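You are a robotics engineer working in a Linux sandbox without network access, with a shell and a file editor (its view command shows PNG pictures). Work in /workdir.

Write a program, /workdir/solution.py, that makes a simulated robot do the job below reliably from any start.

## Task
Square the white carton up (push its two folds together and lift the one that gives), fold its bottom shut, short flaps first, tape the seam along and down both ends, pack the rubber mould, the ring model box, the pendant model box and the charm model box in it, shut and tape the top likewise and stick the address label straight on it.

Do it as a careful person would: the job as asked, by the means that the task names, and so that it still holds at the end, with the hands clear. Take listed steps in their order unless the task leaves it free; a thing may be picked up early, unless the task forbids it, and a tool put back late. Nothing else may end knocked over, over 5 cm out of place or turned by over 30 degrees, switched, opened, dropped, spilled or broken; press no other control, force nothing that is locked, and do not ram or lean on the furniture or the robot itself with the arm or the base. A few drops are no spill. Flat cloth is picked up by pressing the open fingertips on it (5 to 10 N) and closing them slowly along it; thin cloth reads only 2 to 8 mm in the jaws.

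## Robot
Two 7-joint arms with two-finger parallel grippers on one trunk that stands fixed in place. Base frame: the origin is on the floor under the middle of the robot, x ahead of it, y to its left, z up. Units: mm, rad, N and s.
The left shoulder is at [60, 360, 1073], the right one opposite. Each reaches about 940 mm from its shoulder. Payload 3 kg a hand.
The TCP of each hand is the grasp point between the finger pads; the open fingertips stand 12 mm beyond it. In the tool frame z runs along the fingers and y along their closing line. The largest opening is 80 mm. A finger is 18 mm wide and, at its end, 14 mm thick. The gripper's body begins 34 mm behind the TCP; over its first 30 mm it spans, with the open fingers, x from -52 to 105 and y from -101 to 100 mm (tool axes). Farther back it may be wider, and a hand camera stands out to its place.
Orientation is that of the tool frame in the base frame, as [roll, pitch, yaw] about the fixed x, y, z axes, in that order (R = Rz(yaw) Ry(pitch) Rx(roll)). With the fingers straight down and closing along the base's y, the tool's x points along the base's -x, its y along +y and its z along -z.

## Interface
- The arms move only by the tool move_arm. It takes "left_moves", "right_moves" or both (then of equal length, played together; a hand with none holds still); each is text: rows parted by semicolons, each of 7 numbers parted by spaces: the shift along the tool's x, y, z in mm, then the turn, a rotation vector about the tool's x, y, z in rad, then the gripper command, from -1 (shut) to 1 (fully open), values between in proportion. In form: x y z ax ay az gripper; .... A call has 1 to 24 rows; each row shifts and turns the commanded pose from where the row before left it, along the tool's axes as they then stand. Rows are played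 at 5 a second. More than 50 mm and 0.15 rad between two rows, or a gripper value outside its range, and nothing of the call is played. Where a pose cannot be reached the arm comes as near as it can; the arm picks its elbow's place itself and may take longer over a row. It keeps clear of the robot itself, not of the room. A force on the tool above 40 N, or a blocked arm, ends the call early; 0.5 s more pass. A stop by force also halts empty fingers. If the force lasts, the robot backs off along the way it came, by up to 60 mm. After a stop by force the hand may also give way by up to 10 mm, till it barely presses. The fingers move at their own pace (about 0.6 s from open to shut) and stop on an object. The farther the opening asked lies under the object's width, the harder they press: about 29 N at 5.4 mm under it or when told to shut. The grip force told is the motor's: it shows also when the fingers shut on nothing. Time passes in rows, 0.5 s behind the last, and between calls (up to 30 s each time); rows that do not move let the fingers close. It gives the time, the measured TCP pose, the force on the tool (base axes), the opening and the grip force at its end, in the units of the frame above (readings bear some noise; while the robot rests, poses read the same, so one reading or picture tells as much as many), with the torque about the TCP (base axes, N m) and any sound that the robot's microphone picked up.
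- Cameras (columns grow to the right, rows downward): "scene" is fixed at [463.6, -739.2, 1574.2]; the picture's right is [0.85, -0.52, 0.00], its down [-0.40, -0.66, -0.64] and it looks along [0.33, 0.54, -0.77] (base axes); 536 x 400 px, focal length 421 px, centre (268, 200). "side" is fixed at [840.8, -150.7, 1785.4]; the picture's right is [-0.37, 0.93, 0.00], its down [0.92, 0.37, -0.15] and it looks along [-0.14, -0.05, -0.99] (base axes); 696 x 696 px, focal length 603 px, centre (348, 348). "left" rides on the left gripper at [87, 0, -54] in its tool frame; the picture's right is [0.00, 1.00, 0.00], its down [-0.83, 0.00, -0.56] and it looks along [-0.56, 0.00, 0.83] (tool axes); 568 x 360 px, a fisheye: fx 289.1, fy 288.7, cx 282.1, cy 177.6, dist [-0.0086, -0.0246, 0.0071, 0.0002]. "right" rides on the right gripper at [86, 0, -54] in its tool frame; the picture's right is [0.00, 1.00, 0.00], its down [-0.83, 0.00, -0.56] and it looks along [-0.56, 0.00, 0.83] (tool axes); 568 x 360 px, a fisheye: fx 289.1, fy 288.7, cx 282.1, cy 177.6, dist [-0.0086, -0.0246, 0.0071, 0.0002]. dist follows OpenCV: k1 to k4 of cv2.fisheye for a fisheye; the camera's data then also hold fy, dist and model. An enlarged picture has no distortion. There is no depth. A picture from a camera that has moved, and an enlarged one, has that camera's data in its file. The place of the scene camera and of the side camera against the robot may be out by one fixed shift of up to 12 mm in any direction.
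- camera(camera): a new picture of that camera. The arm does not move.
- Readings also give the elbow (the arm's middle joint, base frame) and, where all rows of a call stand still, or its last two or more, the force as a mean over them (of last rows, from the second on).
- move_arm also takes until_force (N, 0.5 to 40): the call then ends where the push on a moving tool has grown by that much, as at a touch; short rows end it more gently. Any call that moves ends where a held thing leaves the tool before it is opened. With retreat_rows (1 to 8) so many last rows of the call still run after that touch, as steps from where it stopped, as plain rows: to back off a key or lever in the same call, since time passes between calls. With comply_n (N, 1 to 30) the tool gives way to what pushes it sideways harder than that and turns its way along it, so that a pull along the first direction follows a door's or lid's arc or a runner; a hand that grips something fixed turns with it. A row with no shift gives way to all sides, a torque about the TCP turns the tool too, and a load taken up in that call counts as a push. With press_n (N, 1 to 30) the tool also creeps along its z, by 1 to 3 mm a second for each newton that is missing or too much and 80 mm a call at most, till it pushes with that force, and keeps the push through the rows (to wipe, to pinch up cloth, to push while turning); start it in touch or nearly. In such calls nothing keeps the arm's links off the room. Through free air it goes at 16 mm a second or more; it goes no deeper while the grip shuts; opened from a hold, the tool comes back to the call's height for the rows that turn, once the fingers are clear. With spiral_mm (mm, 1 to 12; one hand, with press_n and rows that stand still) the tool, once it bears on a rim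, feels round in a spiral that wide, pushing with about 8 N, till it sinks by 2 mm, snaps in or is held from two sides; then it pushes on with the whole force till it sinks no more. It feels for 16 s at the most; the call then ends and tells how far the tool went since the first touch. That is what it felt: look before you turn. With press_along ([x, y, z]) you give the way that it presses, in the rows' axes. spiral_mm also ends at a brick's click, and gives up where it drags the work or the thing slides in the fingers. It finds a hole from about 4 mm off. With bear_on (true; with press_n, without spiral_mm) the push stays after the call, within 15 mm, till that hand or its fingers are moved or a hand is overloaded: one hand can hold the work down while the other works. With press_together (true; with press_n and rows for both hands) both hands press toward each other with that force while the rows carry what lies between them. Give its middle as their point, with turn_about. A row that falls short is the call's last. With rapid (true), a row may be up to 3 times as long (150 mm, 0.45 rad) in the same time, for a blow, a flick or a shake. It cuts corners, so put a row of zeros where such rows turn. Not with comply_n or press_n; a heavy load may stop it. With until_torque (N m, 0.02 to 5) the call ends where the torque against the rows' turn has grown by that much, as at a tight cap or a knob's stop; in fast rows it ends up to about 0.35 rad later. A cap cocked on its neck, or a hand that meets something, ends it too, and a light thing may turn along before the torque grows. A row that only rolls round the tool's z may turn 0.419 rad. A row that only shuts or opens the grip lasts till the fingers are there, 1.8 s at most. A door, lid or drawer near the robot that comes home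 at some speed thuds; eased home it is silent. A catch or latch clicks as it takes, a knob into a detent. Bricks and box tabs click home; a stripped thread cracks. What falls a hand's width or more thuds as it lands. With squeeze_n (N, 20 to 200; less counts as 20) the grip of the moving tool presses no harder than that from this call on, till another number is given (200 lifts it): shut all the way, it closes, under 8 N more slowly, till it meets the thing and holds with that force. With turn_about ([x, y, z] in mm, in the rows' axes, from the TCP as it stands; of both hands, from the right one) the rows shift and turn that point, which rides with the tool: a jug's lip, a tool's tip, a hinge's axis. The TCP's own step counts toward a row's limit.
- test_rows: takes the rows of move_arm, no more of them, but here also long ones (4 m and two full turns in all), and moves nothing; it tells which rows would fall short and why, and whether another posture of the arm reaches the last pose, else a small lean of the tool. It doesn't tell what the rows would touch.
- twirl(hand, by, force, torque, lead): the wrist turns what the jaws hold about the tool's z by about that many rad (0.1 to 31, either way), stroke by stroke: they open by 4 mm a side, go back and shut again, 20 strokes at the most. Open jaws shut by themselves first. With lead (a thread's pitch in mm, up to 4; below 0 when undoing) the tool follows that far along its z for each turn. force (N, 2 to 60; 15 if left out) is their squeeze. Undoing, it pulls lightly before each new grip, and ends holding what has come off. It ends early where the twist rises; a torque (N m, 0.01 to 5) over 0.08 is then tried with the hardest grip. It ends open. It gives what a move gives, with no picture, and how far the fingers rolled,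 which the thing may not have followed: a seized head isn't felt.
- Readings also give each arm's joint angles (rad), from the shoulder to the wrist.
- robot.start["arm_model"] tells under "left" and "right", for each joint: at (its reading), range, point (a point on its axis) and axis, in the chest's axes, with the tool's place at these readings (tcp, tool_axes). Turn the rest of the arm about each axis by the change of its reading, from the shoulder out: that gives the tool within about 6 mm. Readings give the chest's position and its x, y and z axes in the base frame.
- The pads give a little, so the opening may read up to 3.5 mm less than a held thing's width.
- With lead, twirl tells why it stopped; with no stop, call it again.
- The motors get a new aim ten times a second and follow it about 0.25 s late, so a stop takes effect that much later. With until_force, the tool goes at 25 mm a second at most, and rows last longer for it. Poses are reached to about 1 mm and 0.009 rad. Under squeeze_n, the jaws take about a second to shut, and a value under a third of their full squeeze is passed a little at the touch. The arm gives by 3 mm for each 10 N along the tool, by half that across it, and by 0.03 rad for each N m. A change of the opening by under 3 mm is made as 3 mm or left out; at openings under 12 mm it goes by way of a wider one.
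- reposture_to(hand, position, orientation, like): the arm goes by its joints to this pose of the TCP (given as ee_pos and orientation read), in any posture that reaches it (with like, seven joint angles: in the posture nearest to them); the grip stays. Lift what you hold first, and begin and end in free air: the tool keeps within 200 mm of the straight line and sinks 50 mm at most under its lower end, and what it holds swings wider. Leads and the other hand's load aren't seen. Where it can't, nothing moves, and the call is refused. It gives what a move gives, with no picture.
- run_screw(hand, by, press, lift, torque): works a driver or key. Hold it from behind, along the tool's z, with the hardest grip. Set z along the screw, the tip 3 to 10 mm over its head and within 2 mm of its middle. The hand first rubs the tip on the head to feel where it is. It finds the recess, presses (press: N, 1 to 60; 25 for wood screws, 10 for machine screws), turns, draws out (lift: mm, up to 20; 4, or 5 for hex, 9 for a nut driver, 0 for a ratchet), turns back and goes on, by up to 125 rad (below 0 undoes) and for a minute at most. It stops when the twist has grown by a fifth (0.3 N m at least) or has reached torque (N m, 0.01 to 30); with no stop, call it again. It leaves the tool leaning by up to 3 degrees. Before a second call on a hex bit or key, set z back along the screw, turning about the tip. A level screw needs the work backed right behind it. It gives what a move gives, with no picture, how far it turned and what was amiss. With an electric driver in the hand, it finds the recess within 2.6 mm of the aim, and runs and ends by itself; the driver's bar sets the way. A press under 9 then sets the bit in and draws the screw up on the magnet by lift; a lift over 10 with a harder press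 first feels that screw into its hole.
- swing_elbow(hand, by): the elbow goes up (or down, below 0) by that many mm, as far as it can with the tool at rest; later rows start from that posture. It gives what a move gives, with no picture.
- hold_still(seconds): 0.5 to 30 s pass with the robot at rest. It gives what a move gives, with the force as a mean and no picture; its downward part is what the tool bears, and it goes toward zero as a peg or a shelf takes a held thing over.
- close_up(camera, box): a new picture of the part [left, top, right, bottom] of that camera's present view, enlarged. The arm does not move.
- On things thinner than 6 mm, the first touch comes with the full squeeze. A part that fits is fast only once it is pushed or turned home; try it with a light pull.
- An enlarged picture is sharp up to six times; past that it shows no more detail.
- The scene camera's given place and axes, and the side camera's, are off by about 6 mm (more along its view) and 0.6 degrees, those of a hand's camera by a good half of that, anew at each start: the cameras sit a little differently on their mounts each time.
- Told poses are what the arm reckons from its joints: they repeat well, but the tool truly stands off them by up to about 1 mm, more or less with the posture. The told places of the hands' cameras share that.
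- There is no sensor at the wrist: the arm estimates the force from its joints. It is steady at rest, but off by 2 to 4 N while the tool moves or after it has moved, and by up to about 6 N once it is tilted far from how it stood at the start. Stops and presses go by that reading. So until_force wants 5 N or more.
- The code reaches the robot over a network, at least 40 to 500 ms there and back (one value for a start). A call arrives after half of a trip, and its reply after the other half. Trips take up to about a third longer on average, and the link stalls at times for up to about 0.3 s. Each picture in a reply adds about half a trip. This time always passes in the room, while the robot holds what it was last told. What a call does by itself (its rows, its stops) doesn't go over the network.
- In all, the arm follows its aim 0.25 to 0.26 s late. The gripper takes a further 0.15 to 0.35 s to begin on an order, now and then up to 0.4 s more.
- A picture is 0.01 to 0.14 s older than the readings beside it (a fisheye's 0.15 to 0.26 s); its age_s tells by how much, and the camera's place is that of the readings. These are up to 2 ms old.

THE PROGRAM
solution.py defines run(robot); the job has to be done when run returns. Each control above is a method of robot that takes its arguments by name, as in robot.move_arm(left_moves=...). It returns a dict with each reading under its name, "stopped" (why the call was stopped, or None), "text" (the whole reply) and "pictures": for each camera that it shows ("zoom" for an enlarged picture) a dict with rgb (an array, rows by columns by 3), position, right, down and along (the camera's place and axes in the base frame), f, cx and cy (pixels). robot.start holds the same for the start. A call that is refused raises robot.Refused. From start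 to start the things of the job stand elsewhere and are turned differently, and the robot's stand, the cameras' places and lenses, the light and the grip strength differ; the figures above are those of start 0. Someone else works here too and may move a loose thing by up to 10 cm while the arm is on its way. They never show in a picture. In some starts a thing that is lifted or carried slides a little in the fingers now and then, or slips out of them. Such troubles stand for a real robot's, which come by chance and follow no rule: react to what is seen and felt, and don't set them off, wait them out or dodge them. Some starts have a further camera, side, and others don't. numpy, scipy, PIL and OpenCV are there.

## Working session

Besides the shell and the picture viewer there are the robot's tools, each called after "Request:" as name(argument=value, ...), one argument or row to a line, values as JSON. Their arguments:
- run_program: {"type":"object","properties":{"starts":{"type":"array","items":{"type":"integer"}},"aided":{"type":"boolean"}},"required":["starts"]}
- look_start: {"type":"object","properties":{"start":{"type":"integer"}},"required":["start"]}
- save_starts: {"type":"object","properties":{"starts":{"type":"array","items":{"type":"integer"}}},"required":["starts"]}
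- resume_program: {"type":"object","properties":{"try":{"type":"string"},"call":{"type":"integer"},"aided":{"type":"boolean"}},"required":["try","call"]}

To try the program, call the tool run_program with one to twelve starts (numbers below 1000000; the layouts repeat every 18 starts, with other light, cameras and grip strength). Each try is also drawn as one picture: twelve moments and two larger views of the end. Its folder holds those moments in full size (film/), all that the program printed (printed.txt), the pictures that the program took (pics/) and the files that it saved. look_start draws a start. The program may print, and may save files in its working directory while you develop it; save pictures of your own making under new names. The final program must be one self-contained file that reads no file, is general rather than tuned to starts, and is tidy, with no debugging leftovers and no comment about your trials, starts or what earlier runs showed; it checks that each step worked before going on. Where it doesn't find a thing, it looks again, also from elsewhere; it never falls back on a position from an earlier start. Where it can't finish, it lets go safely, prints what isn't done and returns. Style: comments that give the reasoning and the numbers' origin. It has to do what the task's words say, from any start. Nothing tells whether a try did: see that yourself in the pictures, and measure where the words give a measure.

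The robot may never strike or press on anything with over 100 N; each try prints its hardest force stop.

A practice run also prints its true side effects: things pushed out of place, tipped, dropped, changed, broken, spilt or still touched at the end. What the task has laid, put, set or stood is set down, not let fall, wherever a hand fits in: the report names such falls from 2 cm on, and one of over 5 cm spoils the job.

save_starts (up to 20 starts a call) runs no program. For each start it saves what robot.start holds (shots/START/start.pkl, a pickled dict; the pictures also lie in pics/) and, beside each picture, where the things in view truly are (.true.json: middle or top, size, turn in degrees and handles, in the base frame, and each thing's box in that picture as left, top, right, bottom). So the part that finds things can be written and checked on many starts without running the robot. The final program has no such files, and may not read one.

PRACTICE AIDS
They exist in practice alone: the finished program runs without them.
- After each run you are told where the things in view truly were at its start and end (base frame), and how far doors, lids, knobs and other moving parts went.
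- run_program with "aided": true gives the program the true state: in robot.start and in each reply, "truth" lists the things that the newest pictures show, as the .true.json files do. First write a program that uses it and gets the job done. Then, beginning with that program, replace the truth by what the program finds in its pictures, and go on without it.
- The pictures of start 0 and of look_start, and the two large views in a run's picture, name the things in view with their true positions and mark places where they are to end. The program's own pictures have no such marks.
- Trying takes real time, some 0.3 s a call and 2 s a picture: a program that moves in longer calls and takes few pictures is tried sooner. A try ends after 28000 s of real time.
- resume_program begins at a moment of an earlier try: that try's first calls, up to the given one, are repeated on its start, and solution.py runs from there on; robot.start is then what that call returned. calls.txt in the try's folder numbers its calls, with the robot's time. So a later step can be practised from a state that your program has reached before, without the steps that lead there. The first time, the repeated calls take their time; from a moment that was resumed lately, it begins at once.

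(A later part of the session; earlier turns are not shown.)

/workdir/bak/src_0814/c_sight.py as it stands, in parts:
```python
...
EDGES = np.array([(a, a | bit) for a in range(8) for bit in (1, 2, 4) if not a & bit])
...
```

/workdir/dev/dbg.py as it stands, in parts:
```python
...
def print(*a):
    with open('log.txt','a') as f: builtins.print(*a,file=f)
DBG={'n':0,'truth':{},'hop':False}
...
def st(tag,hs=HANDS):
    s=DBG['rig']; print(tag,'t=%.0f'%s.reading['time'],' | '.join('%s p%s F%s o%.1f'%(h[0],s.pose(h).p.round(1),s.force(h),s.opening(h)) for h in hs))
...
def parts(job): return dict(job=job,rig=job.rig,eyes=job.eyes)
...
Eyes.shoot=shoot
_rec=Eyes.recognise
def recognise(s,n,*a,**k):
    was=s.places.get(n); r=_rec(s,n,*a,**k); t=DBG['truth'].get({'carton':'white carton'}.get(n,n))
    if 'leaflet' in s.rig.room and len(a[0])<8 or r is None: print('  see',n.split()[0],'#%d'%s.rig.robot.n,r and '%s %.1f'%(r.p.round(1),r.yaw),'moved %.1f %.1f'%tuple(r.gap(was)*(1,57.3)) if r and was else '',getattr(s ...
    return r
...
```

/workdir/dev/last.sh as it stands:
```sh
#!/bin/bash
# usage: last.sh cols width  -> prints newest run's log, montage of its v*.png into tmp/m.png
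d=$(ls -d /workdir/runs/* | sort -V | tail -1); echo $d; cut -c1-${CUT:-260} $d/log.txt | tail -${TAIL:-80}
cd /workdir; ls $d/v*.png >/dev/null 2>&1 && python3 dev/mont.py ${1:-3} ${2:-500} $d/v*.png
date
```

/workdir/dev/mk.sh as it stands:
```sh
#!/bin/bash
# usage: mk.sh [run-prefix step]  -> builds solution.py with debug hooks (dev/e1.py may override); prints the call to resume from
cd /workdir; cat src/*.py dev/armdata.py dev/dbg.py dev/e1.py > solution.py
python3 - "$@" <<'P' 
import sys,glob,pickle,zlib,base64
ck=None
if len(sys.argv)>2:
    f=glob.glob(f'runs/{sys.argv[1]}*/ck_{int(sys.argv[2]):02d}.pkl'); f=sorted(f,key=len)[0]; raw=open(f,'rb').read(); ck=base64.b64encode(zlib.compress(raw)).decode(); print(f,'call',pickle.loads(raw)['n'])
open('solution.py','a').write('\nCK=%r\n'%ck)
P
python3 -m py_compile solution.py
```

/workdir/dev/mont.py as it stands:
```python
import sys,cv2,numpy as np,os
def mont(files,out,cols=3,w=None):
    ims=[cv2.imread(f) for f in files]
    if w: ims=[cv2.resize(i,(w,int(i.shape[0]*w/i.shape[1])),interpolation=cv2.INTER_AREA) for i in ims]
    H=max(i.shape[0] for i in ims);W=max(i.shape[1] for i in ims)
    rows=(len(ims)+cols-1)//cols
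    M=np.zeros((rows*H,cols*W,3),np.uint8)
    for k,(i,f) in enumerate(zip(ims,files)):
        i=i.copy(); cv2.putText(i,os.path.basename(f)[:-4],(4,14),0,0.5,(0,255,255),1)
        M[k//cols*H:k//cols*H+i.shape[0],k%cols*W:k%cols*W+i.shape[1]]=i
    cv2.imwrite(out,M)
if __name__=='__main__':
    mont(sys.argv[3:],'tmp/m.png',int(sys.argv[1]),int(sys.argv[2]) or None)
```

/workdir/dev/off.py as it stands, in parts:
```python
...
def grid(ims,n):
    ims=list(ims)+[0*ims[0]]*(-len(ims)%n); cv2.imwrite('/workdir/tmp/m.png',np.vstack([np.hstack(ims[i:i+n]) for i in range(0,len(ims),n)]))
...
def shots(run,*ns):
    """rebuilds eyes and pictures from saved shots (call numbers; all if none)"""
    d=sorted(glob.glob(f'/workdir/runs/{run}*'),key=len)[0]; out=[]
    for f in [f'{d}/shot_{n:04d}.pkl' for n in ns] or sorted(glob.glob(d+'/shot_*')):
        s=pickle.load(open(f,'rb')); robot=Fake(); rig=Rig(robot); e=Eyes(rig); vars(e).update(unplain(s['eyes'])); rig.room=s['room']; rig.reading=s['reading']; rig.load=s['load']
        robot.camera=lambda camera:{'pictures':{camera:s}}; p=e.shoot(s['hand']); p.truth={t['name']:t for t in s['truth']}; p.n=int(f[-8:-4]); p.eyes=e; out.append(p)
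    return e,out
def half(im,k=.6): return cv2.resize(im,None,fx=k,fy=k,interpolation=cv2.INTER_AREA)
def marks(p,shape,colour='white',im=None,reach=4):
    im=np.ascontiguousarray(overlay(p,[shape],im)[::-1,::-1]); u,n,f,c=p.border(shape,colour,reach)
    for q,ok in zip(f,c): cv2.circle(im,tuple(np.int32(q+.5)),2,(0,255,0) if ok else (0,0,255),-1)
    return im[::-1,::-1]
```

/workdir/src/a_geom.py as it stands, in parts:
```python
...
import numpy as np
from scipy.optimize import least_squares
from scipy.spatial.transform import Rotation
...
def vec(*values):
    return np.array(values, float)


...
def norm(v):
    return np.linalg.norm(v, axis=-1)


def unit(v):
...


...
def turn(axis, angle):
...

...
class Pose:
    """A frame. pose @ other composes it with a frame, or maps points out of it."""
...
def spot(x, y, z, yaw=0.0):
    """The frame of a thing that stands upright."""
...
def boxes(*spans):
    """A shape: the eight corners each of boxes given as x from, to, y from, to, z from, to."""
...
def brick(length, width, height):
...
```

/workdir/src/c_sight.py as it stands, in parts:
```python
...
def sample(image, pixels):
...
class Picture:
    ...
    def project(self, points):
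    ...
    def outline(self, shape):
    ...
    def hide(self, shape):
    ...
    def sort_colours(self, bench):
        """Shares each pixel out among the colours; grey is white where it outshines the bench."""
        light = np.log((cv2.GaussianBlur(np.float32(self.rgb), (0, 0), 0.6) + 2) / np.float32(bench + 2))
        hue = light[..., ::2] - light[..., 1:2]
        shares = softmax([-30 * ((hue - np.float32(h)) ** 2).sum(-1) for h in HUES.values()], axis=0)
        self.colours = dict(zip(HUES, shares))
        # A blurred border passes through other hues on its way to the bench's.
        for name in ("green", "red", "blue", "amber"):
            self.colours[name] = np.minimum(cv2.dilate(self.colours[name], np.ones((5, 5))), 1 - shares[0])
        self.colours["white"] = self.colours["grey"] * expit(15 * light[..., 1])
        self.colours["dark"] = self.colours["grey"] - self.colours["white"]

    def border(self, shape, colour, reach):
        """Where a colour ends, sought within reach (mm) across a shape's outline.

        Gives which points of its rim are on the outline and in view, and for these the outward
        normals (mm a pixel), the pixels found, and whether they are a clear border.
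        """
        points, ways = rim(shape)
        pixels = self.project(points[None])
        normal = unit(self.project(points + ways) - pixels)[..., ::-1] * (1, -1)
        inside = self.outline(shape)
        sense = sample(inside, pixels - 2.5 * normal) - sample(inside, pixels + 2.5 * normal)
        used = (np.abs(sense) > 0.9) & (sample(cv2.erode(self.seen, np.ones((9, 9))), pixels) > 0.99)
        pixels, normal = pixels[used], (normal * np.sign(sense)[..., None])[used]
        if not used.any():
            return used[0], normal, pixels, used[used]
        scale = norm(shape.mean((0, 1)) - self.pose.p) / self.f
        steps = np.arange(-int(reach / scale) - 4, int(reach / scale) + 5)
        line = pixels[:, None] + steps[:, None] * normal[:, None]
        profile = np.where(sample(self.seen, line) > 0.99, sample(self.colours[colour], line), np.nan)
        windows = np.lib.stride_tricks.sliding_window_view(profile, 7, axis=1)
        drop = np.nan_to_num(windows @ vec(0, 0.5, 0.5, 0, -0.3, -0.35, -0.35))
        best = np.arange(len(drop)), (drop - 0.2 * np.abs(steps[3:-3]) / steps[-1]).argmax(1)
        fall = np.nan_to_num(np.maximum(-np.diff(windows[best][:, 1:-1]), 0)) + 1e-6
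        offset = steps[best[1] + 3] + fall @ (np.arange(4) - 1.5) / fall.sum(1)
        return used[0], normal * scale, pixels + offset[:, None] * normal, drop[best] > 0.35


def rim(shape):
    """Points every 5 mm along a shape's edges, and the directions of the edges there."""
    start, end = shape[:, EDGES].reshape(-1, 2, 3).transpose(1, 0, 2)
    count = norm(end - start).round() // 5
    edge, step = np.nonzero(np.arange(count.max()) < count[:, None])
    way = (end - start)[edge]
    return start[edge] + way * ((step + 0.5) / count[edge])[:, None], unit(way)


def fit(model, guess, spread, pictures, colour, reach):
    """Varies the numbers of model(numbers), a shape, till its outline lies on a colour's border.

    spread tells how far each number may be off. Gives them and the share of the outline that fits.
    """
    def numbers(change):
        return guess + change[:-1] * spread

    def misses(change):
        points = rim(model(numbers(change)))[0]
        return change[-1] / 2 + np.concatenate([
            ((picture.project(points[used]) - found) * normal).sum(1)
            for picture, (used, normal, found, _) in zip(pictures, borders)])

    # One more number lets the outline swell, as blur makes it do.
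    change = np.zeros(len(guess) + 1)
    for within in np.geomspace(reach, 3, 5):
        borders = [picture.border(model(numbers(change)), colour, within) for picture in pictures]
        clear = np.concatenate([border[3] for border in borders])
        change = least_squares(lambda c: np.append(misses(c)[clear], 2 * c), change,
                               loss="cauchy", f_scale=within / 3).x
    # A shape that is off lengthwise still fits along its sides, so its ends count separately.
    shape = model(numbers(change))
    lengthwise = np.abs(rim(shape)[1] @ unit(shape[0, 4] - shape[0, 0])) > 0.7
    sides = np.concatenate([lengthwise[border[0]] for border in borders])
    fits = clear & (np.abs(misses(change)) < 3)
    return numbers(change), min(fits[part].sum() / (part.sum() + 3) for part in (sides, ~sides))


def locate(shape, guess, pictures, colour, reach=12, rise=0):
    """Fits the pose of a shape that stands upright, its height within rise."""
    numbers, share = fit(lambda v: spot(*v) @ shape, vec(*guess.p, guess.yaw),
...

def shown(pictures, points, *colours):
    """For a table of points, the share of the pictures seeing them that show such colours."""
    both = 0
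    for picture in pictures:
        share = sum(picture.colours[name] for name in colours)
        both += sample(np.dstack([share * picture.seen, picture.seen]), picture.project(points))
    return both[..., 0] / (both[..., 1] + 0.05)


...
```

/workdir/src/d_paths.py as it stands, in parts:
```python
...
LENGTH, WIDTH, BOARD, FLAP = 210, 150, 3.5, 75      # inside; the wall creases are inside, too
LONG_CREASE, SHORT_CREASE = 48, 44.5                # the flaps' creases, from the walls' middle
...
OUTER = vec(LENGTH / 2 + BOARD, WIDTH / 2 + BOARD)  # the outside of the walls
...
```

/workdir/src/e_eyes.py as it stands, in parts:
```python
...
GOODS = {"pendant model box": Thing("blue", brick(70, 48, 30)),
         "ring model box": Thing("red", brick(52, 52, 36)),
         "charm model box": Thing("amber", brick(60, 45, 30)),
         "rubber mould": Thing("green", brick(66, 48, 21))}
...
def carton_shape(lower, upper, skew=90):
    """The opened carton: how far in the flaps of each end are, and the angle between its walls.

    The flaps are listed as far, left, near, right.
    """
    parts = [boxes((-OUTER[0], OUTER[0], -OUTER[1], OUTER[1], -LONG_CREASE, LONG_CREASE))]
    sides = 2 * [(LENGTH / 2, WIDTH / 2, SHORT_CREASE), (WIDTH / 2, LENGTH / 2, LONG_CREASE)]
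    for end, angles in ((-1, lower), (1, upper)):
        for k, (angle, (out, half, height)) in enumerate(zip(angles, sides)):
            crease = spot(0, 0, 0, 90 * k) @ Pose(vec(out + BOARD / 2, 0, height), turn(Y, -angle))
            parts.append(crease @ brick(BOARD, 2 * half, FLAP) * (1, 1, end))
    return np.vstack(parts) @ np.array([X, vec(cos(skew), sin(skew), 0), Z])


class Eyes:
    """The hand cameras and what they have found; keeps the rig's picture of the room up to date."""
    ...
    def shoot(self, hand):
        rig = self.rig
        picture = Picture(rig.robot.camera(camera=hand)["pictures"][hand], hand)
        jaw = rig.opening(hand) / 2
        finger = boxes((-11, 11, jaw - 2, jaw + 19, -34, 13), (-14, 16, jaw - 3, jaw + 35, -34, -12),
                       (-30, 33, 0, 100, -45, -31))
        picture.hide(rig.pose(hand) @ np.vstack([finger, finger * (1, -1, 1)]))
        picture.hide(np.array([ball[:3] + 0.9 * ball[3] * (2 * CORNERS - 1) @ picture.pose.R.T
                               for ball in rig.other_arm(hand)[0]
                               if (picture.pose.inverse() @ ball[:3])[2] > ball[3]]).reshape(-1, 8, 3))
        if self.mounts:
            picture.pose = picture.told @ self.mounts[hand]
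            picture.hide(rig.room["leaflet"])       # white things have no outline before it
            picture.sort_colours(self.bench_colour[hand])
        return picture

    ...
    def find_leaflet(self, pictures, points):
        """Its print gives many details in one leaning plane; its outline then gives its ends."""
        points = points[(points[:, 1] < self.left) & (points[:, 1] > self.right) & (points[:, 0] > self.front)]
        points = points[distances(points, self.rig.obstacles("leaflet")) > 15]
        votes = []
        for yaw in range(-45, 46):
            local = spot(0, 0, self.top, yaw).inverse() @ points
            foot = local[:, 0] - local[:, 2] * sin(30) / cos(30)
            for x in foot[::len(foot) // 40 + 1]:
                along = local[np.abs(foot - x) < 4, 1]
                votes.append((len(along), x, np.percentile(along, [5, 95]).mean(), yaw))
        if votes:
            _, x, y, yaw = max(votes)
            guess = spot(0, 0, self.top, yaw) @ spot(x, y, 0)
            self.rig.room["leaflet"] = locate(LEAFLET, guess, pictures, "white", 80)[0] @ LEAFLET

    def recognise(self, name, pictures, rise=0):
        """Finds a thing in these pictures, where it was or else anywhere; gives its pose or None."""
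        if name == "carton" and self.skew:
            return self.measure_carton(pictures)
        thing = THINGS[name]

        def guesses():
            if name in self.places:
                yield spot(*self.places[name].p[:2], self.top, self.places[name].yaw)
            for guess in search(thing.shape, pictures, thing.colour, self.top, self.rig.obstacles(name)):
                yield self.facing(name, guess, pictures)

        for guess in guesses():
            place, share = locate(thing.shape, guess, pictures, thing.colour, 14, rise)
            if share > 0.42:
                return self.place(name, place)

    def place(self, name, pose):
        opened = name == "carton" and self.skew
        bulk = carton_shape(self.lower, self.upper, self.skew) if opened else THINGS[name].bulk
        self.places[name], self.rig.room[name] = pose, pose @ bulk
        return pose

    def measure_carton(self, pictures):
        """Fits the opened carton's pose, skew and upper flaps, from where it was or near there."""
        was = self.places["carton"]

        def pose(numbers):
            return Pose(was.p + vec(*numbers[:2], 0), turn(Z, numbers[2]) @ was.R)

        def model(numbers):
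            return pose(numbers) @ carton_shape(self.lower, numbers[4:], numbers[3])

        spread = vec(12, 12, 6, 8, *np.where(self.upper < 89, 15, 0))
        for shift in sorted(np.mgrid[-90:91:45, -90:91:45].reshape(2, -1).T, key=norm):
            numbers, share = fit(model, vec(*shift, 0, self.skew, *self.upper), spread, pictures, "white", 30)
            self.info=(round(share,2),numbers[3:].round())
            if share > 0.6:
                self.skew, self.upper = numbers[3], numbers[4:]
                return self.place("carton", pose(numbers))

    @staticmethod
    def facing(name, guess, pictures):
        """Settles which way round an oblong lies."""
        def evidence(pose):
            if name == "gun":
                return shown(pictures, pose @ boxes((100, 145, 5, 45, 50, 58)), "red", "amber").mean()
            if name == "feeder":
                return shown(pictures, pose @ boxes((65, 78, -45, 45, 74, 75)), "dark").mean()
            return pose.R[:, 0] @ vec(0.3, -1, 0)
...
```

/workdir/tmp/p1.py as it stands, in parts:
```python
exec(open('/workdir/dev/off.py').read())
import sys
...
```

View /workdir/tmp/m.png

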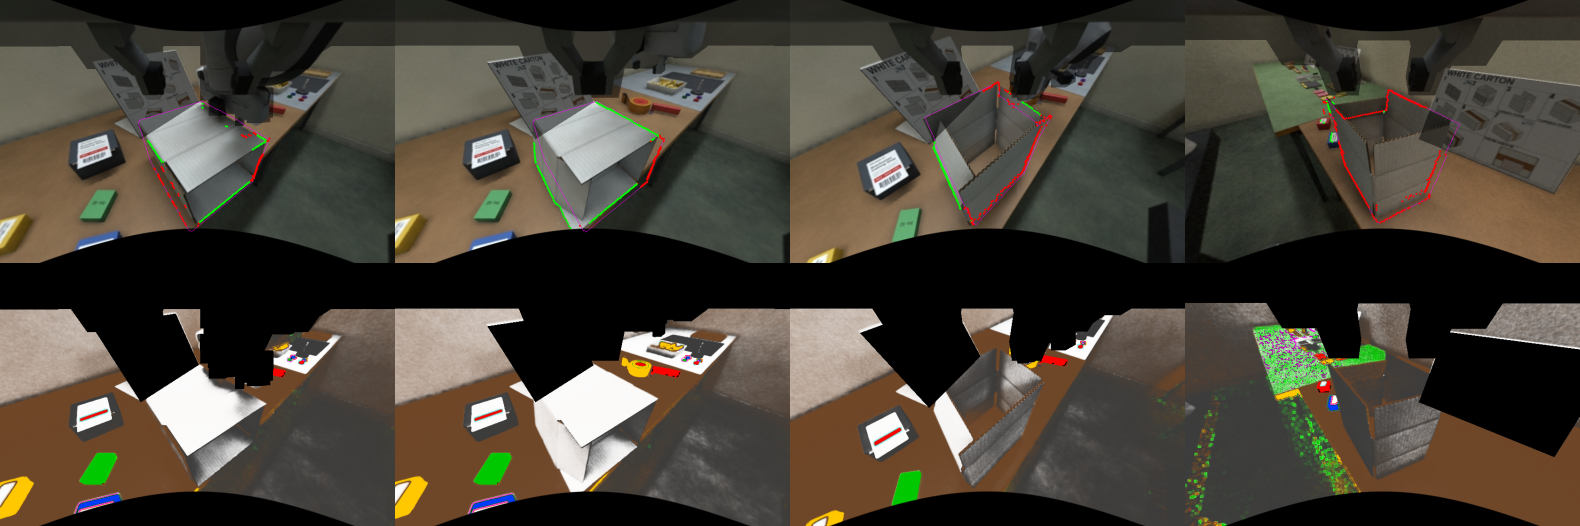

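```bash
cd /workdir && export OMP_NUM_THREADS=1 && cp -r src bak/src_0955 && python3 - <<'E'
p='src/c_sight.py'; s=open(p).read()
a=s.index('    def border('); b=s.index('def rim(')
s=s[:a]+'''    def edges(self, shape, colour, reach):
        """How much the picture shows of an edge at each mm across the visible edges of a shape.

        With a colour, only the outline counts, and only where that colour ends. Gives which
        points of the rim were used, their normals (in mm a pixel) and the strengths.
        """
        points, ways = rim(shape)
        pixels = self.project(points)[:, None]
        normal = unit(self.project(points + ways)[:, None] - pixels)[..., ::-1] * (1, -1)
        used = sample(cv2.erode(self.seen, np.ones((9, 9))), pixels)[:, 0] > 0.99
        if colour:
            inside = self.outline(shape)
            sense = sample(inside, pixels - 2.5 * normal) - sample(inside, pixels + 2.5 * normal)
            used &= np.abs(sense[:, 0]) > 0.9
            normal = normal * np.sign(sense)[..., None]
        used &= ~screened(points, self.pose.p, shape)
        pixels, normal = pixels[used], normal[used]
        scale = norm(points[used] - self.pose.p)[:, None, None] / self.f
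        line = pixels + np.arange(-reach, reach + 1)[:, None] * normal / scale
        strength = np.zeros(line.shape[:2])
        if used.any():
            image = self.colours[colour] if colour else self.shade
            drop = sample(image, line - 1.3 * normal) - sample(image, line + 1.3 * normal)
            strength = np.maximum(drop, 0) if colour else 1 - np.exp(-(norm(drop) / 0.15) ** 2)
            strength *= sample(cv2.erode(self.seen, np.ones((7, 7))), line)
        return used, (normal * scale)[:, 0], strength


def screened(points, eye, shape):
    """Which points a shape's boxes hide from an eye."""
    hidden = np.zeros(len(points), bool)
    for corners in shape:
        into = np.linalg.inv(corners[[4, 2, 1]] - corners[0])
        start, way = (points - corners[0]) @ into, unit(eye - points) @ into + 1e-9
        cuts = np.sort([-start / way, (1 - start) / way], axis=0)
        hidden |= cuts[1].min(1) > np.maximum(cuts[0].max(1), 0) + 0.2
    return hidden


'''+s[b:]
s=s.replace('''        hue = light[..., ::2] - light[..., 1:2]
''','''        hue = light[..., ::2] - light[..., 1:2]
        self.shade = cv2.GaussianBlur(np.dstack([light[..., 1], 1.5 * hue]), (0, 0), 0.7)
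''')
a=s.index('def fit('); b=s.index('def shown(')
s=s[:a]+'''def fit(model, guess, spread, pictures, colour=None):
    """Varies the numbers of model(numbers), a shape, till its edges lie on those in the pictures.

    spread tells how far each number may be off; the first is a length. Swarms of trials close
    in on the best, with the edges blurred less and less. Gives the numbers and the share of
    the edges that fit.
    """
    rng, change = np.random.default_rng(0), np.zeros(len(guess))
    for width in (1, 0.35, 0.12, 0.05):
        numbers, reach = guess + change * spread, int(4 * width * spread[0]) + 4
        shape = model(numbers)
        varied = np.array([rim(model(numbers + 0.01 * step))[0] for step in np.diag(spread)])
        points, ways = rim(shape)
        used, normals, strength = zip(*[picture.edges(shape, colour, reach) for picture in pictures])
        slopes = np.hstack([((picture.project(varied[:, u]) - picture.project(points[u])) * n).sum(-1) / 0.01
                            for picture, u, n in zip(pictures, used, normals)])
        strength = np.vstack(strength)
        if len(strength) < 8:
            return guess, 0
        thin = slice(None, None, int(len(strength) * width / 300) + 1)
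        trials = width * rng.normal(size=(int(1500 * width) + 150, len(guess)))
        for blur in np.geomspace(0.25, 0.08, 5) * width * spread[0]:
            soft = gaussian_filter1d(strength[thin], blur + 0.5)
            across = trials @ slopes[:, thin] + reach
            score = sample(soft, np.dstack([across, np.indices(across.shape)[1]])).mean(1)
            best = trials[np.argsort(score * (0.004 * norm(change + trials) ** 2 - 1))[:len(trials) // 25 + 10]]
            trials = (rng.choice(best, len(trials))
                      + 0.5 * rng.multivariate_normal(0 * guess, np.cov(best.T), len(trials)))
        change += np.median(best[:9], axis=0)
    # A shape that is off lengthwise still fits along its sides, so its ends count separately.
    sides = np.abs(np.vstack([ways[u] for u in used]) @ unit(shape[0, 4] - shape[0, 0])) > 0.7
    fits = strength[:, reach - 2:reach + 3].max(1) > 0.35
    return guess + change * spread, min(fits[part].sum() / (part.sum() + 3) for part in (sides, ~sides))


def locate(shape, guess, pictures, colour, reach=8, rise=0):
    """Fits the pose of a shape that stands upright, its height within rise."""
    swing = min(np.degrees(reach / norm(shape[..., :2]).max()), 20)
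    numbers, share = fit(lambda v: spot(*v) @ shape, vec(*guess.p, guess.yaw),
                         vec(reach, reach, rise, swing), pictures, colour)
    return spot(*numbers), share


'''+s[b:]
open(p,'w').write(s)
p='src/a_geom.py'; s=open(p).read()
s=s.replace("from scipy.optimize","from scipy.ndimage import gaussian_filter1d\nfrom scipy.optimize")
open(p,'w').write(s)
p='src/e_eyes.py'; s=open(p).read()
s=s.replace('''    parts = [boxes((-OUTER[0], OUTER[0], -OUTER[1], OUTER[1], -LONG_CREASE, LONG_CREASE))]
    sides = 2 * [(LENGTH / 2, WIDTH / 2, SHORT_CREASE), (WIDTH / 2, LENGTH / 2, LONG_CREASE)]
    for end, angles in ((-1, lower), (1, upper)):
        for k, (angle, (out, half, height)) in enumerate(zip(angles, sides)):
            crease = spot(0, 0, 0, 90 * k) @ Pose(vec(out + BOARD / 2, 0, height), turn(Y, -angle))
            parts.append(crease @ brick(BOARD, 2 * half, FLAP) * (1, 1, end))
''','''    parts = []
    sides = 2 * [(LENGTH / 2, WIDTH / 2, SHORT_CREASE), (WIDTH / 2, LENGTH / 2, LONG_CREASE)]
    for k, (out, half, height) in enumerate(sides):
        side = spot(0, 0, 0, 90 * k)
        parts.append(side @ boxes((out, out + BOARD, -half, half, -height, height)))
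        for end, angle in ((-1, lower[k]), (1, upper[k])):
            crease = side @ Pose(vec(out + BOARD / 2, 0, height), turn(Y, -angle))
            parts.append(crease @ brick(BOARD, 2 * half - 4, FLAP) * (1, 1, end))
''')
s=s.replace('pictures, "white", 30)','pictures)').replace("thing.colour, 14, rise","thing.colour, 8, rise").replace('"white", 80)','"white", 40)').replace("rise=15","rise=8").replace("vec(12, 12, 6, 8, *np.where(self.upper < 89, 15, 0))","vec(12, 12, 3, 5, *np.where(self.upper < 89, 10, 0))")
open(p,'w').write(s)
p='dev/off.py'; s=open(p).read()
s=s[:s.index('def marks(')]+'''def marks(p,shape,colour=None,im=None,k=1,crop=True):
    im=np.uint8(255*(p.rgb[:,:,::-1]/255.)**.7*(0.5+0.5*p.seen[...,None])); u,n,st=p.edges(shape,colour,2); q=p.project(rim(shape)[0][u])
    im=cv2.resize(im,None,fx=2,fy=2)
    for a,ok in zip(q,st.max(1)>.35): cv2.circle(im,tuple(np.int32(2*a+1)),1,(0,255,0) if ok else (0,0,255),-1)
    if len(q):
        c=(q.min(0)+q.max(0)); r=np.ptp(q,axis=0).max()+40; im=cv2.getRectSubPix(im,(int(2*r),int(2*r)),tuple(map(float,c)))
    return cv2.resize(im[::-1,::-1],(int(400*k),)*2,interpolation=cv2.INTER_AREA)
def truestate(T,near):
    """true centre, yaw, skew, flap angles by name"""
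    W={n.split()[2]:t for n,t in T.items() if n.endswith(' wall')}
    if 'white carton' in T: W['front']=T['white carton']
    c=[(vec(*W[a]['centre'])+W[b]['centre'])/2 for a,b in (('left','right'),('front','back')) if a in W and b in W]
    return (np.mean(c,0).round(1) if c else None),T.get('white carton',{}).get('yaw'),[t['now'] for n,t in W.items() if n in('left','right')][:1],{''.join(w[0] for w in n.replace('back','K').split()[2:4]):round(t['now']) for n,t in T.items() if n.endswith('flap') and abs(t['now'])>.9}
'''
open(p,'w').write(s)
E
cat > tmp/q.py <<'E'
exec(open('/workdir/dev/off.py').read())
import sys,copy
ims=[]; rng=np.random.default_rng(1)
for g in sys.argv[2:]:
    e,P=shots(sys.argv[1],*map(int,g.split(','))); was=e.places['carton']; sk,up=e.skew,e.upper; print(g,truestate(P[-1].truth,was))
    for k in range(3):
        e.places['carton']=Pose(was.p+(k<2)*vec(*rng.normal(size=2)*8,0),turn(Z,(k<2)*rng.normal()*2)@was.R); e.skew,e.upper=sk,up; t=time.time(); r=e.measure_carton(P); print('   ',r and (r.p.round(1),round(r.yaw,1)),e.info,'%.1fs'%(time.time()-t))
    ims+=[marks(p,e.rig.room['carton']) for p in P]
grid(ims,4)
E
python3 tmp/q.py 060 103 126 150,154 | sed 's/np.float64//g'
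```

```text
103 (array([ 595. , -249.8,  818. ]), -97.0, [97.9], {})
    (array([ 596.9, -248.5,  818. ]), (-97.2)) ((0.61), array([98., -2.,  1.,  2., -2.])) 0.2s
    (array([ 595.5, -248.2,  818. ]), (-97.2)) ((0.62), array([99., -2., -1.,  2., -0.])) 0.1s
    (array([ 595.8, -248.5,  818. ]), (-97.3)) ((0.62), array([99., -2., -1.,  2., -0.])) 0.2s
126 (array([ 606.5, -230.5,  818.5]), -97.0, [78.7], {'Kb': -1, 'lb': 27, 'fb': -3})
    None ((0.18), array([ 92.,  -4., -15.,  79.,   1.])) 3.8s
    None ((0.17), array([ 93.,  -5., -10.,  35.,   7.])) 3.8s
    None ((0.18), array([ 92., -10., -15.,  80.,   1.])) 3.8s
150,154 (array([ 607.5, -220.5,  864. ]), -96.0, [78.6], {'fb': -3, 'lb': 27, 'Kb': -1, 'ft': 1})
    None ((0.36), array([ 71.,  22.,   3.,  73., -18.])) 6.3s
    None ((0.35), array([ 76.,  38.,   6.,  68., -18.])) 6.1s
    None ((0.35), array([ 83.,  29.,   5.,  64., -17.])) 5.6s
```

View /workdir/tmp/m.png

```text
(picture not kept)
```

```bash
cd /workdir && export OMP_NUM_THREADS=1 && python3 - <<'E'
p='src/c_sight.py'; s=open(p).read()
a=s.index('def screened('); b=s.index('def locate(')
s=s[:a]+'''def rim(shape):
    """Points every 5 mm along a shape's edges, the directions of the edges there, and their boxes."""
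    start, end = shape[:, EDGES].reshape(-1, 2, 3).transpose(1, 0, 2)
    count = norm(end - start).round() // 5
    edge, step = np.nonzero(np.arange(count.max()) < count[:, None])
    way = (end - start)[edge]
    return start[edge] + way * ((step + 0.5) / count[edge])[:, None], unit(way), edge // len(EDGES)


def screened(points, owners, eye, shape):
    """Which points of a shape's rim lie behind one of its boxes, or where another joins on."""
    hidden = np.zeros(len(points), bool)
    for k, corners in enumerate(shape):
        sides = corners[[4, 2, 1]] - corners[0]
        start, way = np.array([points - corners[0], unit(eye - points)]) @ np.linalg.inv(sides)
        grown = np.where(owners == k, -0.05, 0.3)[:, None] / norm(sides)
        cuts = np.sort(np.array([-grown - start, 1 + grown - start]) / (way + 1e-9), axis=0)
        hidden |= cuts[1].min(1) > np.maximum(cuts[0].max(1), 0)
    return hidden


def climb(changes, slopes, offsets, strength, blurs):
    """Moves several sets of changes uphill in edge strength; gives the one that ends highest.

    A change shifts each point across its edge by offsets + change @ slopes. The points are
    drawn to the edges near them, as far as the blur reaches; those with none near don't count.
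    """
    steps = np.arange(strength.shape[1])
    for blur in blurs:
        soft = gaussian_filter1d(np.dstack([strength, strength * steps]), blur, axis=1, mode="constant")
        floor = 0.2 / (1 + blur)
        for _ in range(6):
            across = offsets + changes @ slopes
            mass, moment = sample(soft, np.dstack([across, np.indices(across.shape)[1]])).transpose(2, 0, 1)
            square = (slopes * (mass / (mass + floor))[:, None]) @ slopes.T + blur ** 2 * np.eye(len(slopes))
            pull = ((moment - mass * offsets) / (mass + floor)) @ slopes.T
            changes = np.linalg.solve(square, pull[..., None])[..., 0]
    return changes[np.argmax(np.log(mass + floor).sum(1) - norm(changes) ** 2 / 2)]


def fit(model, guess, spread, pictures, colour=None):
    """Varies the numbers of model(numbers), a shape, till its edges lie on those in the pictures.

    spread tells how far each number may be off; the first is a length. Gives the numbers and
    the share of the edges that fit.
    """
    rng, change = np.random.default_rng(0), np.zeros(len(guess))
    for width, tries in ((1, 60), (0.6, 30), (0.2, 6), (0, 1)):
        numbers, reach = guess + change * spread, int(4 * width * spread[0]) + 6
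        shape = model(numbers)
        points, ways, _ = rim(shape)
        varied = np.array([rim(model(numbers + 0.01 * step))[0] for step in np.diag(spread)])
        used, normals, strength = zip(*[picture.edges(shape, colour, reach) for picture in pictures])
        slopes = np.hstack([((picture.project(varied[:, u]) - picture.project(points[u])) * n).sum(-1) / 0.01
                            for picture, u, n in zip(pictures, used, normals)])
        strength = np.vstack(strength)
        if len(strength) < 8:
            return guess, 0
        few = slice(None, None, len(strength) * tries // 20000 + 1)
        change = climb(change + width * rng.normal(size=(tries, len(guess))), slopes[:, few],
                       (reach - change @ slopes)[few], strength[few], np.geomspace(1 + width * spread[0] / 2, 1, 4))
    # A shape that is off lengthwise still fits along its sides, so its ends count separately.
    sides = np.abs(np.vstack([ways[u] for u in used]) @ ways[0]) > 0.7
    fits = strength[:, reach - 2:reach + 3].max(1) > 0.35
    return guess + change * spread, min(fits[part].sum() / (part.sum() + 3) for part in (sides, ~sides))


'''+s[b:]
s=s.replace('''        points, ways = rim(shape)
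        pixels = self.project(points)[:, None]''','''        points, ways, owners = rim(shape)
        pixels = self.project(points)[:, None]''').replace("~screened(points, self.pose.p, shape)","~screened(points, owners, self.pose.p, shape)").replace("norm(drop) / 0.15","norm(drop) / 0.12")
open(p,'w').write(s)
p='src/e_eyes.py'; s=open(p).read()
s=s.replace("vec(12, 12, 3, 5, *np.where(self.upper < 89, 10, 0))","vec(14, 14, 4, 6, *np.where(self.upper < 89, 14, 0))")
s=s.replace('''            picture.hide(rig.room["leaflet"])       # white things have no outline before it
''','')
open(p,'w').write(s)
E
python3 tmp/q.py 060 103 126 150,154 | sed 's/np.float64//g'; (python3 tmp/v6.py runs/052_start{0,2,3,5,6}/survey.pkl > tmp/o1 & python3 tmp/v6.py runs/052_start{7,9,10,12,14}/survey.pkl > tmp/o2; wait); cut -c1-160 tmp/o1 tmp/o2 | tr -d ,
```

```text
103 (array([ 595. , -249.8,  818. ]), -97.0, [97.9], {})
    (array([ 596.8, -250.5,  818. ]), (-97.2)) ((0.98), array([98., -1.,  2.,  1., -5.])) 0.1s
    (array([ 596.8, -250.5,  818. ]), (-97.2)) ((0.98), array([98., -1.,  1.,  1., -5.])) 0.1s
    (array([ 596.8, -250.5,  818. ]), (-97.2)) ((0.98), array([98., -1.,  2.,  1., -5.])) 0.1s
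126 (array([ 606.5, -230.5,  818.5]), -97.0, [78.7], {'Kb': -1, 'lb': 27, 'fb': -3})
    (array([ 607.4, -232. ,  818. ]), (-96.7)) ((0.84), array([79., -1., -5., 64., -5.])) 0.1s
    (array([ 607.4, -231.7,  818. ]), (-96.8)) ((0.91), array([79., -1., -5., 26., -5.])) 0.2s
    (array([ 607.4, -231.7,  818. ]), (-96.9)) ((0.91), array([79., -1., -5., 26., -5.])) 0.2s
150,154 (array([ 607.5, -220.5,  864. ]), -96.0, [78.6], {'fb': -3, 'lb': 27, 'Kb': -1, 'ft': 1})
    (array([ 607. , -220.4,  862.5]), (-96.4)) ((0.96), array([79.,  1., -3., 28., -2.])) 0.2s
    (array([ 607. , -220.4,  862.5]), (-96.4)) ((0.96), array([79.,  1., -3., 28., -2.])) 0.2s
    (array([ 607. , -220.4,  862.5]), (-96.4)) ((0.96), array([79.,  1., -3., 27., -2.])) 0.2s
0 18s 482.5 -927.5 272.5 [] [90 87 95 94 87 86 91 76 92 89 97 94 84 86 91 82] err 1.3 [ 961. -586.  860. -178.]
2 17s 382.5 -780.0 425.0 [] [91 76 95 90 92 90 95 76 93 77 95 89 86 87 92 75] err 1.9 [ 793. -352.  838.   66.]
3 16s 332.5 -882.5 325.0 [] [69 88 90 89 86 94 91 68 68 86 90 89 84 92 89 64] err 0.9 [ 813. -438.  803.  -18.]
5 16s 432.5 -830.0 377.5 [] [91 88 97 95 90 91 89 64 90 89 92 94 89 90 88 61] err 2.7 [ 905. -497.  868.  -78.]
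6 16s 432.5 -825.0 377.5 [] [92 68 88 87 83 93 85 70 95 70 88 84 85 88 81 76] err 2.1 [ 845. -416.  880.    3.]
7 18s 532.5 -927.5 277.5 [] [91 90 95 96 90 40 42 90 21 89 93 95 96 88 42 87 42] err 12.9 [1021. -538. 1023. -118.]
9 16s 335.0 -927.5 275.0 [] [89 88 91 90 83 93 86 81 90 88 94 86 78 92 86 80] err 1.2 [ 813. -570.  813. -150.]
10 16s 330.0 -875.0 325.0 [] [85 65 79 90 72 88 81 73 86 64 87 83 67 67 81 76] err 2.6 [ 793. -408.  811.   11.]
12 16s 432.5 -830.0 375.0 [] [87 91 85 89 88 92 60 67 89 91 85 90 87 93 60 70] err 1.0 [ 868. -433.  845.  -14.]
14 16s 385.0 -830.0 375.0 [] [85 69 96 91 93 90 94 75 86 71 93 87 90 86 92 74] err 0.9 [ 821. -528.  818. -108.]
```

```bash
cd /workdir && export OMP_NUM_THREADS=1 && python3 - <<'E'
p='src/e_eyes.py'; s=open(p).read()
a=s.index('        for guess in guesses():'); b=s.index('    def place(')
s=s[:a]+'''        place = best_fit((locate(thing.shape, guess, pictures, thing.colour, 8, rise) for guess in guesses()), 0.55)
        return place and self.place(name, place)

'''+s[b:]
s=s.replace('''                yield self.facing(name, guess, pictures)
''','''                yield self.facing(name, guess, pictures)
                if name in GOODS:
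                    yield guess @ spot(0, 0, 0, 70)
''')
a=s.index('        for shift in sorted('); b=s.index('    @staticmethod')
s=s[:a]+'''        shifts = sorted(np.mgrid[-90:91:45, -90:91:45].reshape(2, -1).T, key=norm)
        numbers = best_fit((fit(model, vec(*shift, 0, self.skew, *self.upper), spread, pictures)
                            for shift in shifts), 0.65)
        if numbers is not None:
            self.skew, self.upper = numbers[3], numbers[4:]
            return self.place("carton", pose(numbers))

'''+s[b:]
open(p,'w').write(s)
p='src/c_sight.py'; s=open(p).read()
s=s.replace('''def locate(''','''def best_fit(fits, least):
    """The first of some fits that is plainly right, else the best if it reaches that share."""
    best = None
    plain = least + 0.2
    for found, share in fits:
        if share > least:
            best, least = found, share
        if share > plain:
            break
    return best


def locate(''',1)
open(p,'w').write(s)
p='dev/dbg.py'; s=open(p).read()
s=s.replace("_rec=Eyes.recognise","""_fit=fit; SH=[]
def fit(*a):
    r=_fit(*a); SH.append(int(100*r[1])); return r
_rec=Eyes.recognise""").replace("    was=s.places.get(n); r=_rec","    SH.clear(); was=s.places.get(n); r=_rec").replace("getattr(s,'info','')","'q%d/%d'%(max(SH+[0]),len(SH)),*(('sk%.1f'%s.skew,s.upper.round(),truestate()) if n=='carton' and s.skew else ())")
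s+='''
def truestate():
    T={t['name']:t for t in DBG.get('last',[])}; W={n.split()[2]:t for n,t in T.items() if n.endswith(' wall')}
    if not T: return ''
    if 'white carton' in T: W['front']=T['white carton']
    c=[(vec(*W[a]['centre'])+W[b]['centre'])/2 for a,b in (('left','right'),('front','back')) if a in W and b in W]
    return 'TRUE %s y%s sk%s %s'%((np.mean(c,0).round(1) if c else None),T.get('white carton',{}).get('yaw'),[t['now'] for n,t in W.items() if n in('left','right')][:1],' '.join(''.join(w[0] for w in n.replace('back','K').split()[2:4])+str(round(t['now'])) for n,t in sorted(T.items()) if n.endswith('flap') and abs(t['now'])>.9))
'''
open(p,'w').write(s)
p='dev/off.py'; s=open(p).read()
s+='''_fit=fit; SH=[]
def fit(*a):
    r=_fit(*a); SH.append(int(100*r[1])); return r
'''
open(p,'w').write(s)
p='tmp/q.py'; s=open(p).read(); s=s.replace("e.info","SH,round(e.skew,1),e.upper.round()").replace("t=time.time(); r=","SH.clear(); t=time.time(); r="); open('tmp/qc.py','w').write(s)
import pickle
print(pickle.load(open('runs/053_start0/ck_02.pkl','rb'))['state']['rig']['room']['leaflet'][0,[0,2],:2].round())
E
dev/mk.sh 060 3
```

```text
[[ 961. -586.]
 [ 861. -179.]]
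runs/060_start0/ck_03.pkl call 99
```

Request:
resume_program(
  try="060_start0",
  call=99,
  aided=true,
)

```text
start 0: the program ran to its end; ended at 228 s after 59 calls; force stops 0; side effects: none; picture: runs/061_start0/film.png
truly, at the start (base frame, mm): white carton middle [691.0, -287.0, 742.0], turned -70.0 degrees; rubber mould middle [670.0, 6.0, 750.0], turned 47.0 degrees; white carton inside top [652.0, -302.0, 818.0], turned -70.0 degrees; ring model box middle [591.0, -114.0, 758.0], turned 56.0 degrees; pendant model box middle [572.0, 30.0, 755.0], turned -119.0 degrees; charm model box middle [727.0, 161.0, 755.0], turned -25.0 degrees; address label middle [805.0, -32.0, 815.0], turned -98.0 degrees; white carton left bottom flap middle [604.0, -287.0, 748.0], turned to 0.0 degrees (shut 90.0, open 0.0); white carton front bottom flap middle [610.0, -317.0, 742.0], turned to 0.0 degrees (shut 90.0, open 0.0); white carton left wall middle [681.0, -259.0, 748.0], turned to 2.0 degrees (shut 90.0, open 0.0); white carton back bottom flap middle [662.0, -458.0, 751.0], turned to 0.0 degrees (shut 90.0, open 0.0); label feeder middle [831.0, -36.0, 777.0], turned -98.0 degrees; white carton left top flap middle [758.0, -230.0, 748.0], turned to 0.0 degrees (shut 90.0, open 0.0); white carton back wall middle [743.0, -428.0, 751.0], turned to 178.0 degrees (shut 90.0, open 0.0); white carton front top flap middle [772.0, -257.0, 742.0], turned to 0.0 degrees (shut 90.0, open 0.0); covering rubber slab middle [725.0, 500.0, 745.0], turned -90.0 degrees
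truly, at the end (base frame, mm): white carton middle [521.0, -243.0, 864.0], turned -98.0 degrees; rubber mould middle [670.0, 6.0, 750.0], turned 47.0 degrees; white carton inside top [597.0, -253.0, 906.0], turned -98.0 degrees; ring model box middle [582.0, 171.0, 758.0], turned 57.0 degrees; pendant model box middle [572.0, 30.0, 755.0], turned -119.0 degrees; charm model box middle [727.0, 161.0, 755.0], turned -25.0 degrees; address label middle [805.0, -32.0, 815.0], turned -98.0 degrees; white carton right bottom flap middle [581.0, -366.0, 946.0], turned to -0.0 degrees (shut 90.0, open 0.0); white carton front bottom flap middle [519.0, -243.0, 950.0], turned to -2.2 degrees (shut 90.0, open 0.0); white carton left bottom flap middle [604.0, -181.0, 935.0], turned to 45.4 degrees (shut 90.0, open 0.0); white carton back bottom flap middle [670.0, -277.0, 950.0], turned to 0.0 degrees (shut 90.0, open 0.0); white carton right wall middle [582.0, -366.0, 864.0], turned to 84.4 degrees (shut 90.0, open 0.0); white carton left wall middle [610.0, -154.0, 864.0], turned to 84.4 degrees (shut 90.0, open 0.0); white carton back wall middle [670.0, -277.0, 864.0], turned to 95.6 degrees (shut 90.0, open 0.0); white carton right top flap middle [581.0, -366.0, 782.0], turned to -0.0 degrees (shut 90.0, open 0.0); white carton front top flap middle [521.0, -243.0, 778.0], turned to 0.4 degrees (shut 90.0, open 0.0)
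truly, parts that move: white carton left bottom flap turns from 90 (shut) to 0 (open) degrees: 0 at the start, 0 to 91 on the way, 45.4 at the end; white carton front bottom flap turns from 90 (shut) to 0 (open) degrees: 0 at the start, -2.2 to 0.1 on the way, -2.2 at the end; white carton left wall turns from 90 (shut) to 0 (open) degrees: 2 at the start, 2 to 97.9 on the way, 84.4 at the end; white carton back bottom flap turns from 90 (shut) to 0 (open) degrees: 0 at the start, 0 to 0 on the way, 0 at the end; white carton left top flap turns from 90 (shut) to 0 (open) degrees: 0 at the start, 0 to 0 on the way, 0 at the end; white carton back wall turns from 90 (shut) to 0 (open) degrees: 178 at the start, 82.1 to 178 on the way, 95.6 at the end; white carton front top flap turns from 90 (shut) to 0 (open) degrees: 0 at the start, 0 to 0.4 on the way, 0.4 at the end; white carton right wall turns from 90 (shut) to 0 (open) degrees: 2 at the start, 2 to 97.9 on the way, 84.4 at the end
```

```bash
cd /workdir && CUT=200 dev/last.sh 4 380
```

```text
/workdir/runs/061_start0
== 3 lock #99 t=149
  see carton #103 [ 596.3 -250.4  818. ] -97.2 moved 7.7 0.1 q98/1 sk98.1 [-1.  1.  1. -5.] TRUE [ 595.  -249.8  818. ] y-97.0 sk[97.9]  
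  T  carton [594, -260, 742] y-97.0 t0 lw=97.9
 t=153 l p[ 468.3 -129.3 1063.8] F[ 1.2 -0.1  1.1] o51.1 | r p[ 579.8 -357.2  888.3] F[-1.2  0.  20. ] o50.4
  see carton #107 [ 595.4 -261.2  818. ] -97.3 moved 10.8 0.1 q98/1 sk89.5 [-1.  1.  1. -4.] TRUE [ 594.  -260.5  818.8] y-97.0 sk[89.4]  
  T  carton [594, -260, 742] y-97.0 t0 lw=89.4
 t=157 l p[ 471.1 -136.2 1064. ] F[ 0.6 -0.1  0.3] o51.1 | r p[ 577.2 -379.   889.3] F[-2.  -2.4 21.5] o50.3
  T v01_pre lw=89.3
lock t=171 l p[ 512.7 -148.9  839.5] F[-3.6  3.1 -1.6] o0.0 | r p[ 577.5 -381.1  889.2] F[-1.3 -5.9 21.6] o50.2
  T v02_lock lbf=26 lw=88.7
lock t=173 l p[ 523.7 -169.9  839.3] F[-4.8  0.7 -1. ] o0.0 | r p[ 577.7 -379.7  889.3] F[-0.1 -3.6 20.9] o50.2
  T v03_lock lbf=56 lw=89.2
lock t=174 l p[ 534.1 -178.9  839.5] F[-5.1 -2.6 -1.2] o0.0 | r p[ 577.9 -378.9  889.3] F[ 0.7 -1.5 20.3] o50.2
  T v04_lock lbf=73 lw=89.5
lock t=176 l p[ 546.4 -182.5  839.9] F[-4.4 -4.2 -3.5] o0.0 | r p[ 578.3 -378.1  889.3] F[ 1.5  0.1 19.8] o50.2
  T v05_lock lbf=91 lw=89.8
  see carton #130 [ 594.8 -264.7  818. ] -97.6 moved 3.6 0.2 q94/1 sk85.7 [-2. -1. 45. -3.] TRUE [ 594. -264.  819.] yNone sk[85.7] lb45 
  T  fbf=-1 lbf=45 lw=85.7
== 4 stand the carton on its top #130 t=192
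roll t=209 l p[ 602.  -143.4  871.5] F[1.2 8.1 0. ] o40.1 | r p[ 569.8 -384.4  871.7] F[ 3.7 -5.9  0.4] o40.1
  T v06_roll fbf=-1 lbf=45 lw=85.6
roll t=214 l p[ 663.2 -152.3  874.1] F[-0.7  5.3 -2.1] o40.1 | r p[ 631.2 -391.9  873.8] F[ 4.8 -3.9 -0.9] o40.2
  T v07_roll carton [520, -253, 865] y-98.0 t90 lbf=45 lw=88.9
roll t=218 l p[ 667.7 -107.8 1002.1] F[ 0.  -1.6 -2.4] o40.0 | r p[ 624.7 -435.8 1003. ] F[6.5 3.3 0.3] o40.0
  T v08_roll carton [521, -243, 864] y-98.0 t90 fbf=-2 lbf=45 lw=84.4
  see carton #158 [ 594.6 -259.8  862.5] -97.8 moved 4.9 0.2 q96/1 sk84.7 [ 1. -2. 46. -1.] TRUE [ 595.8 -260.   864. ] y-98.0 sk[84.4] fb-2 lb45 
  T  carton [521, -243, 864] y-98.0 t90 fbf=-2 lbf=45 lw=84.4
DONE #158 t=228
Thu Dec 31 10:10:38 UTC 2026
```

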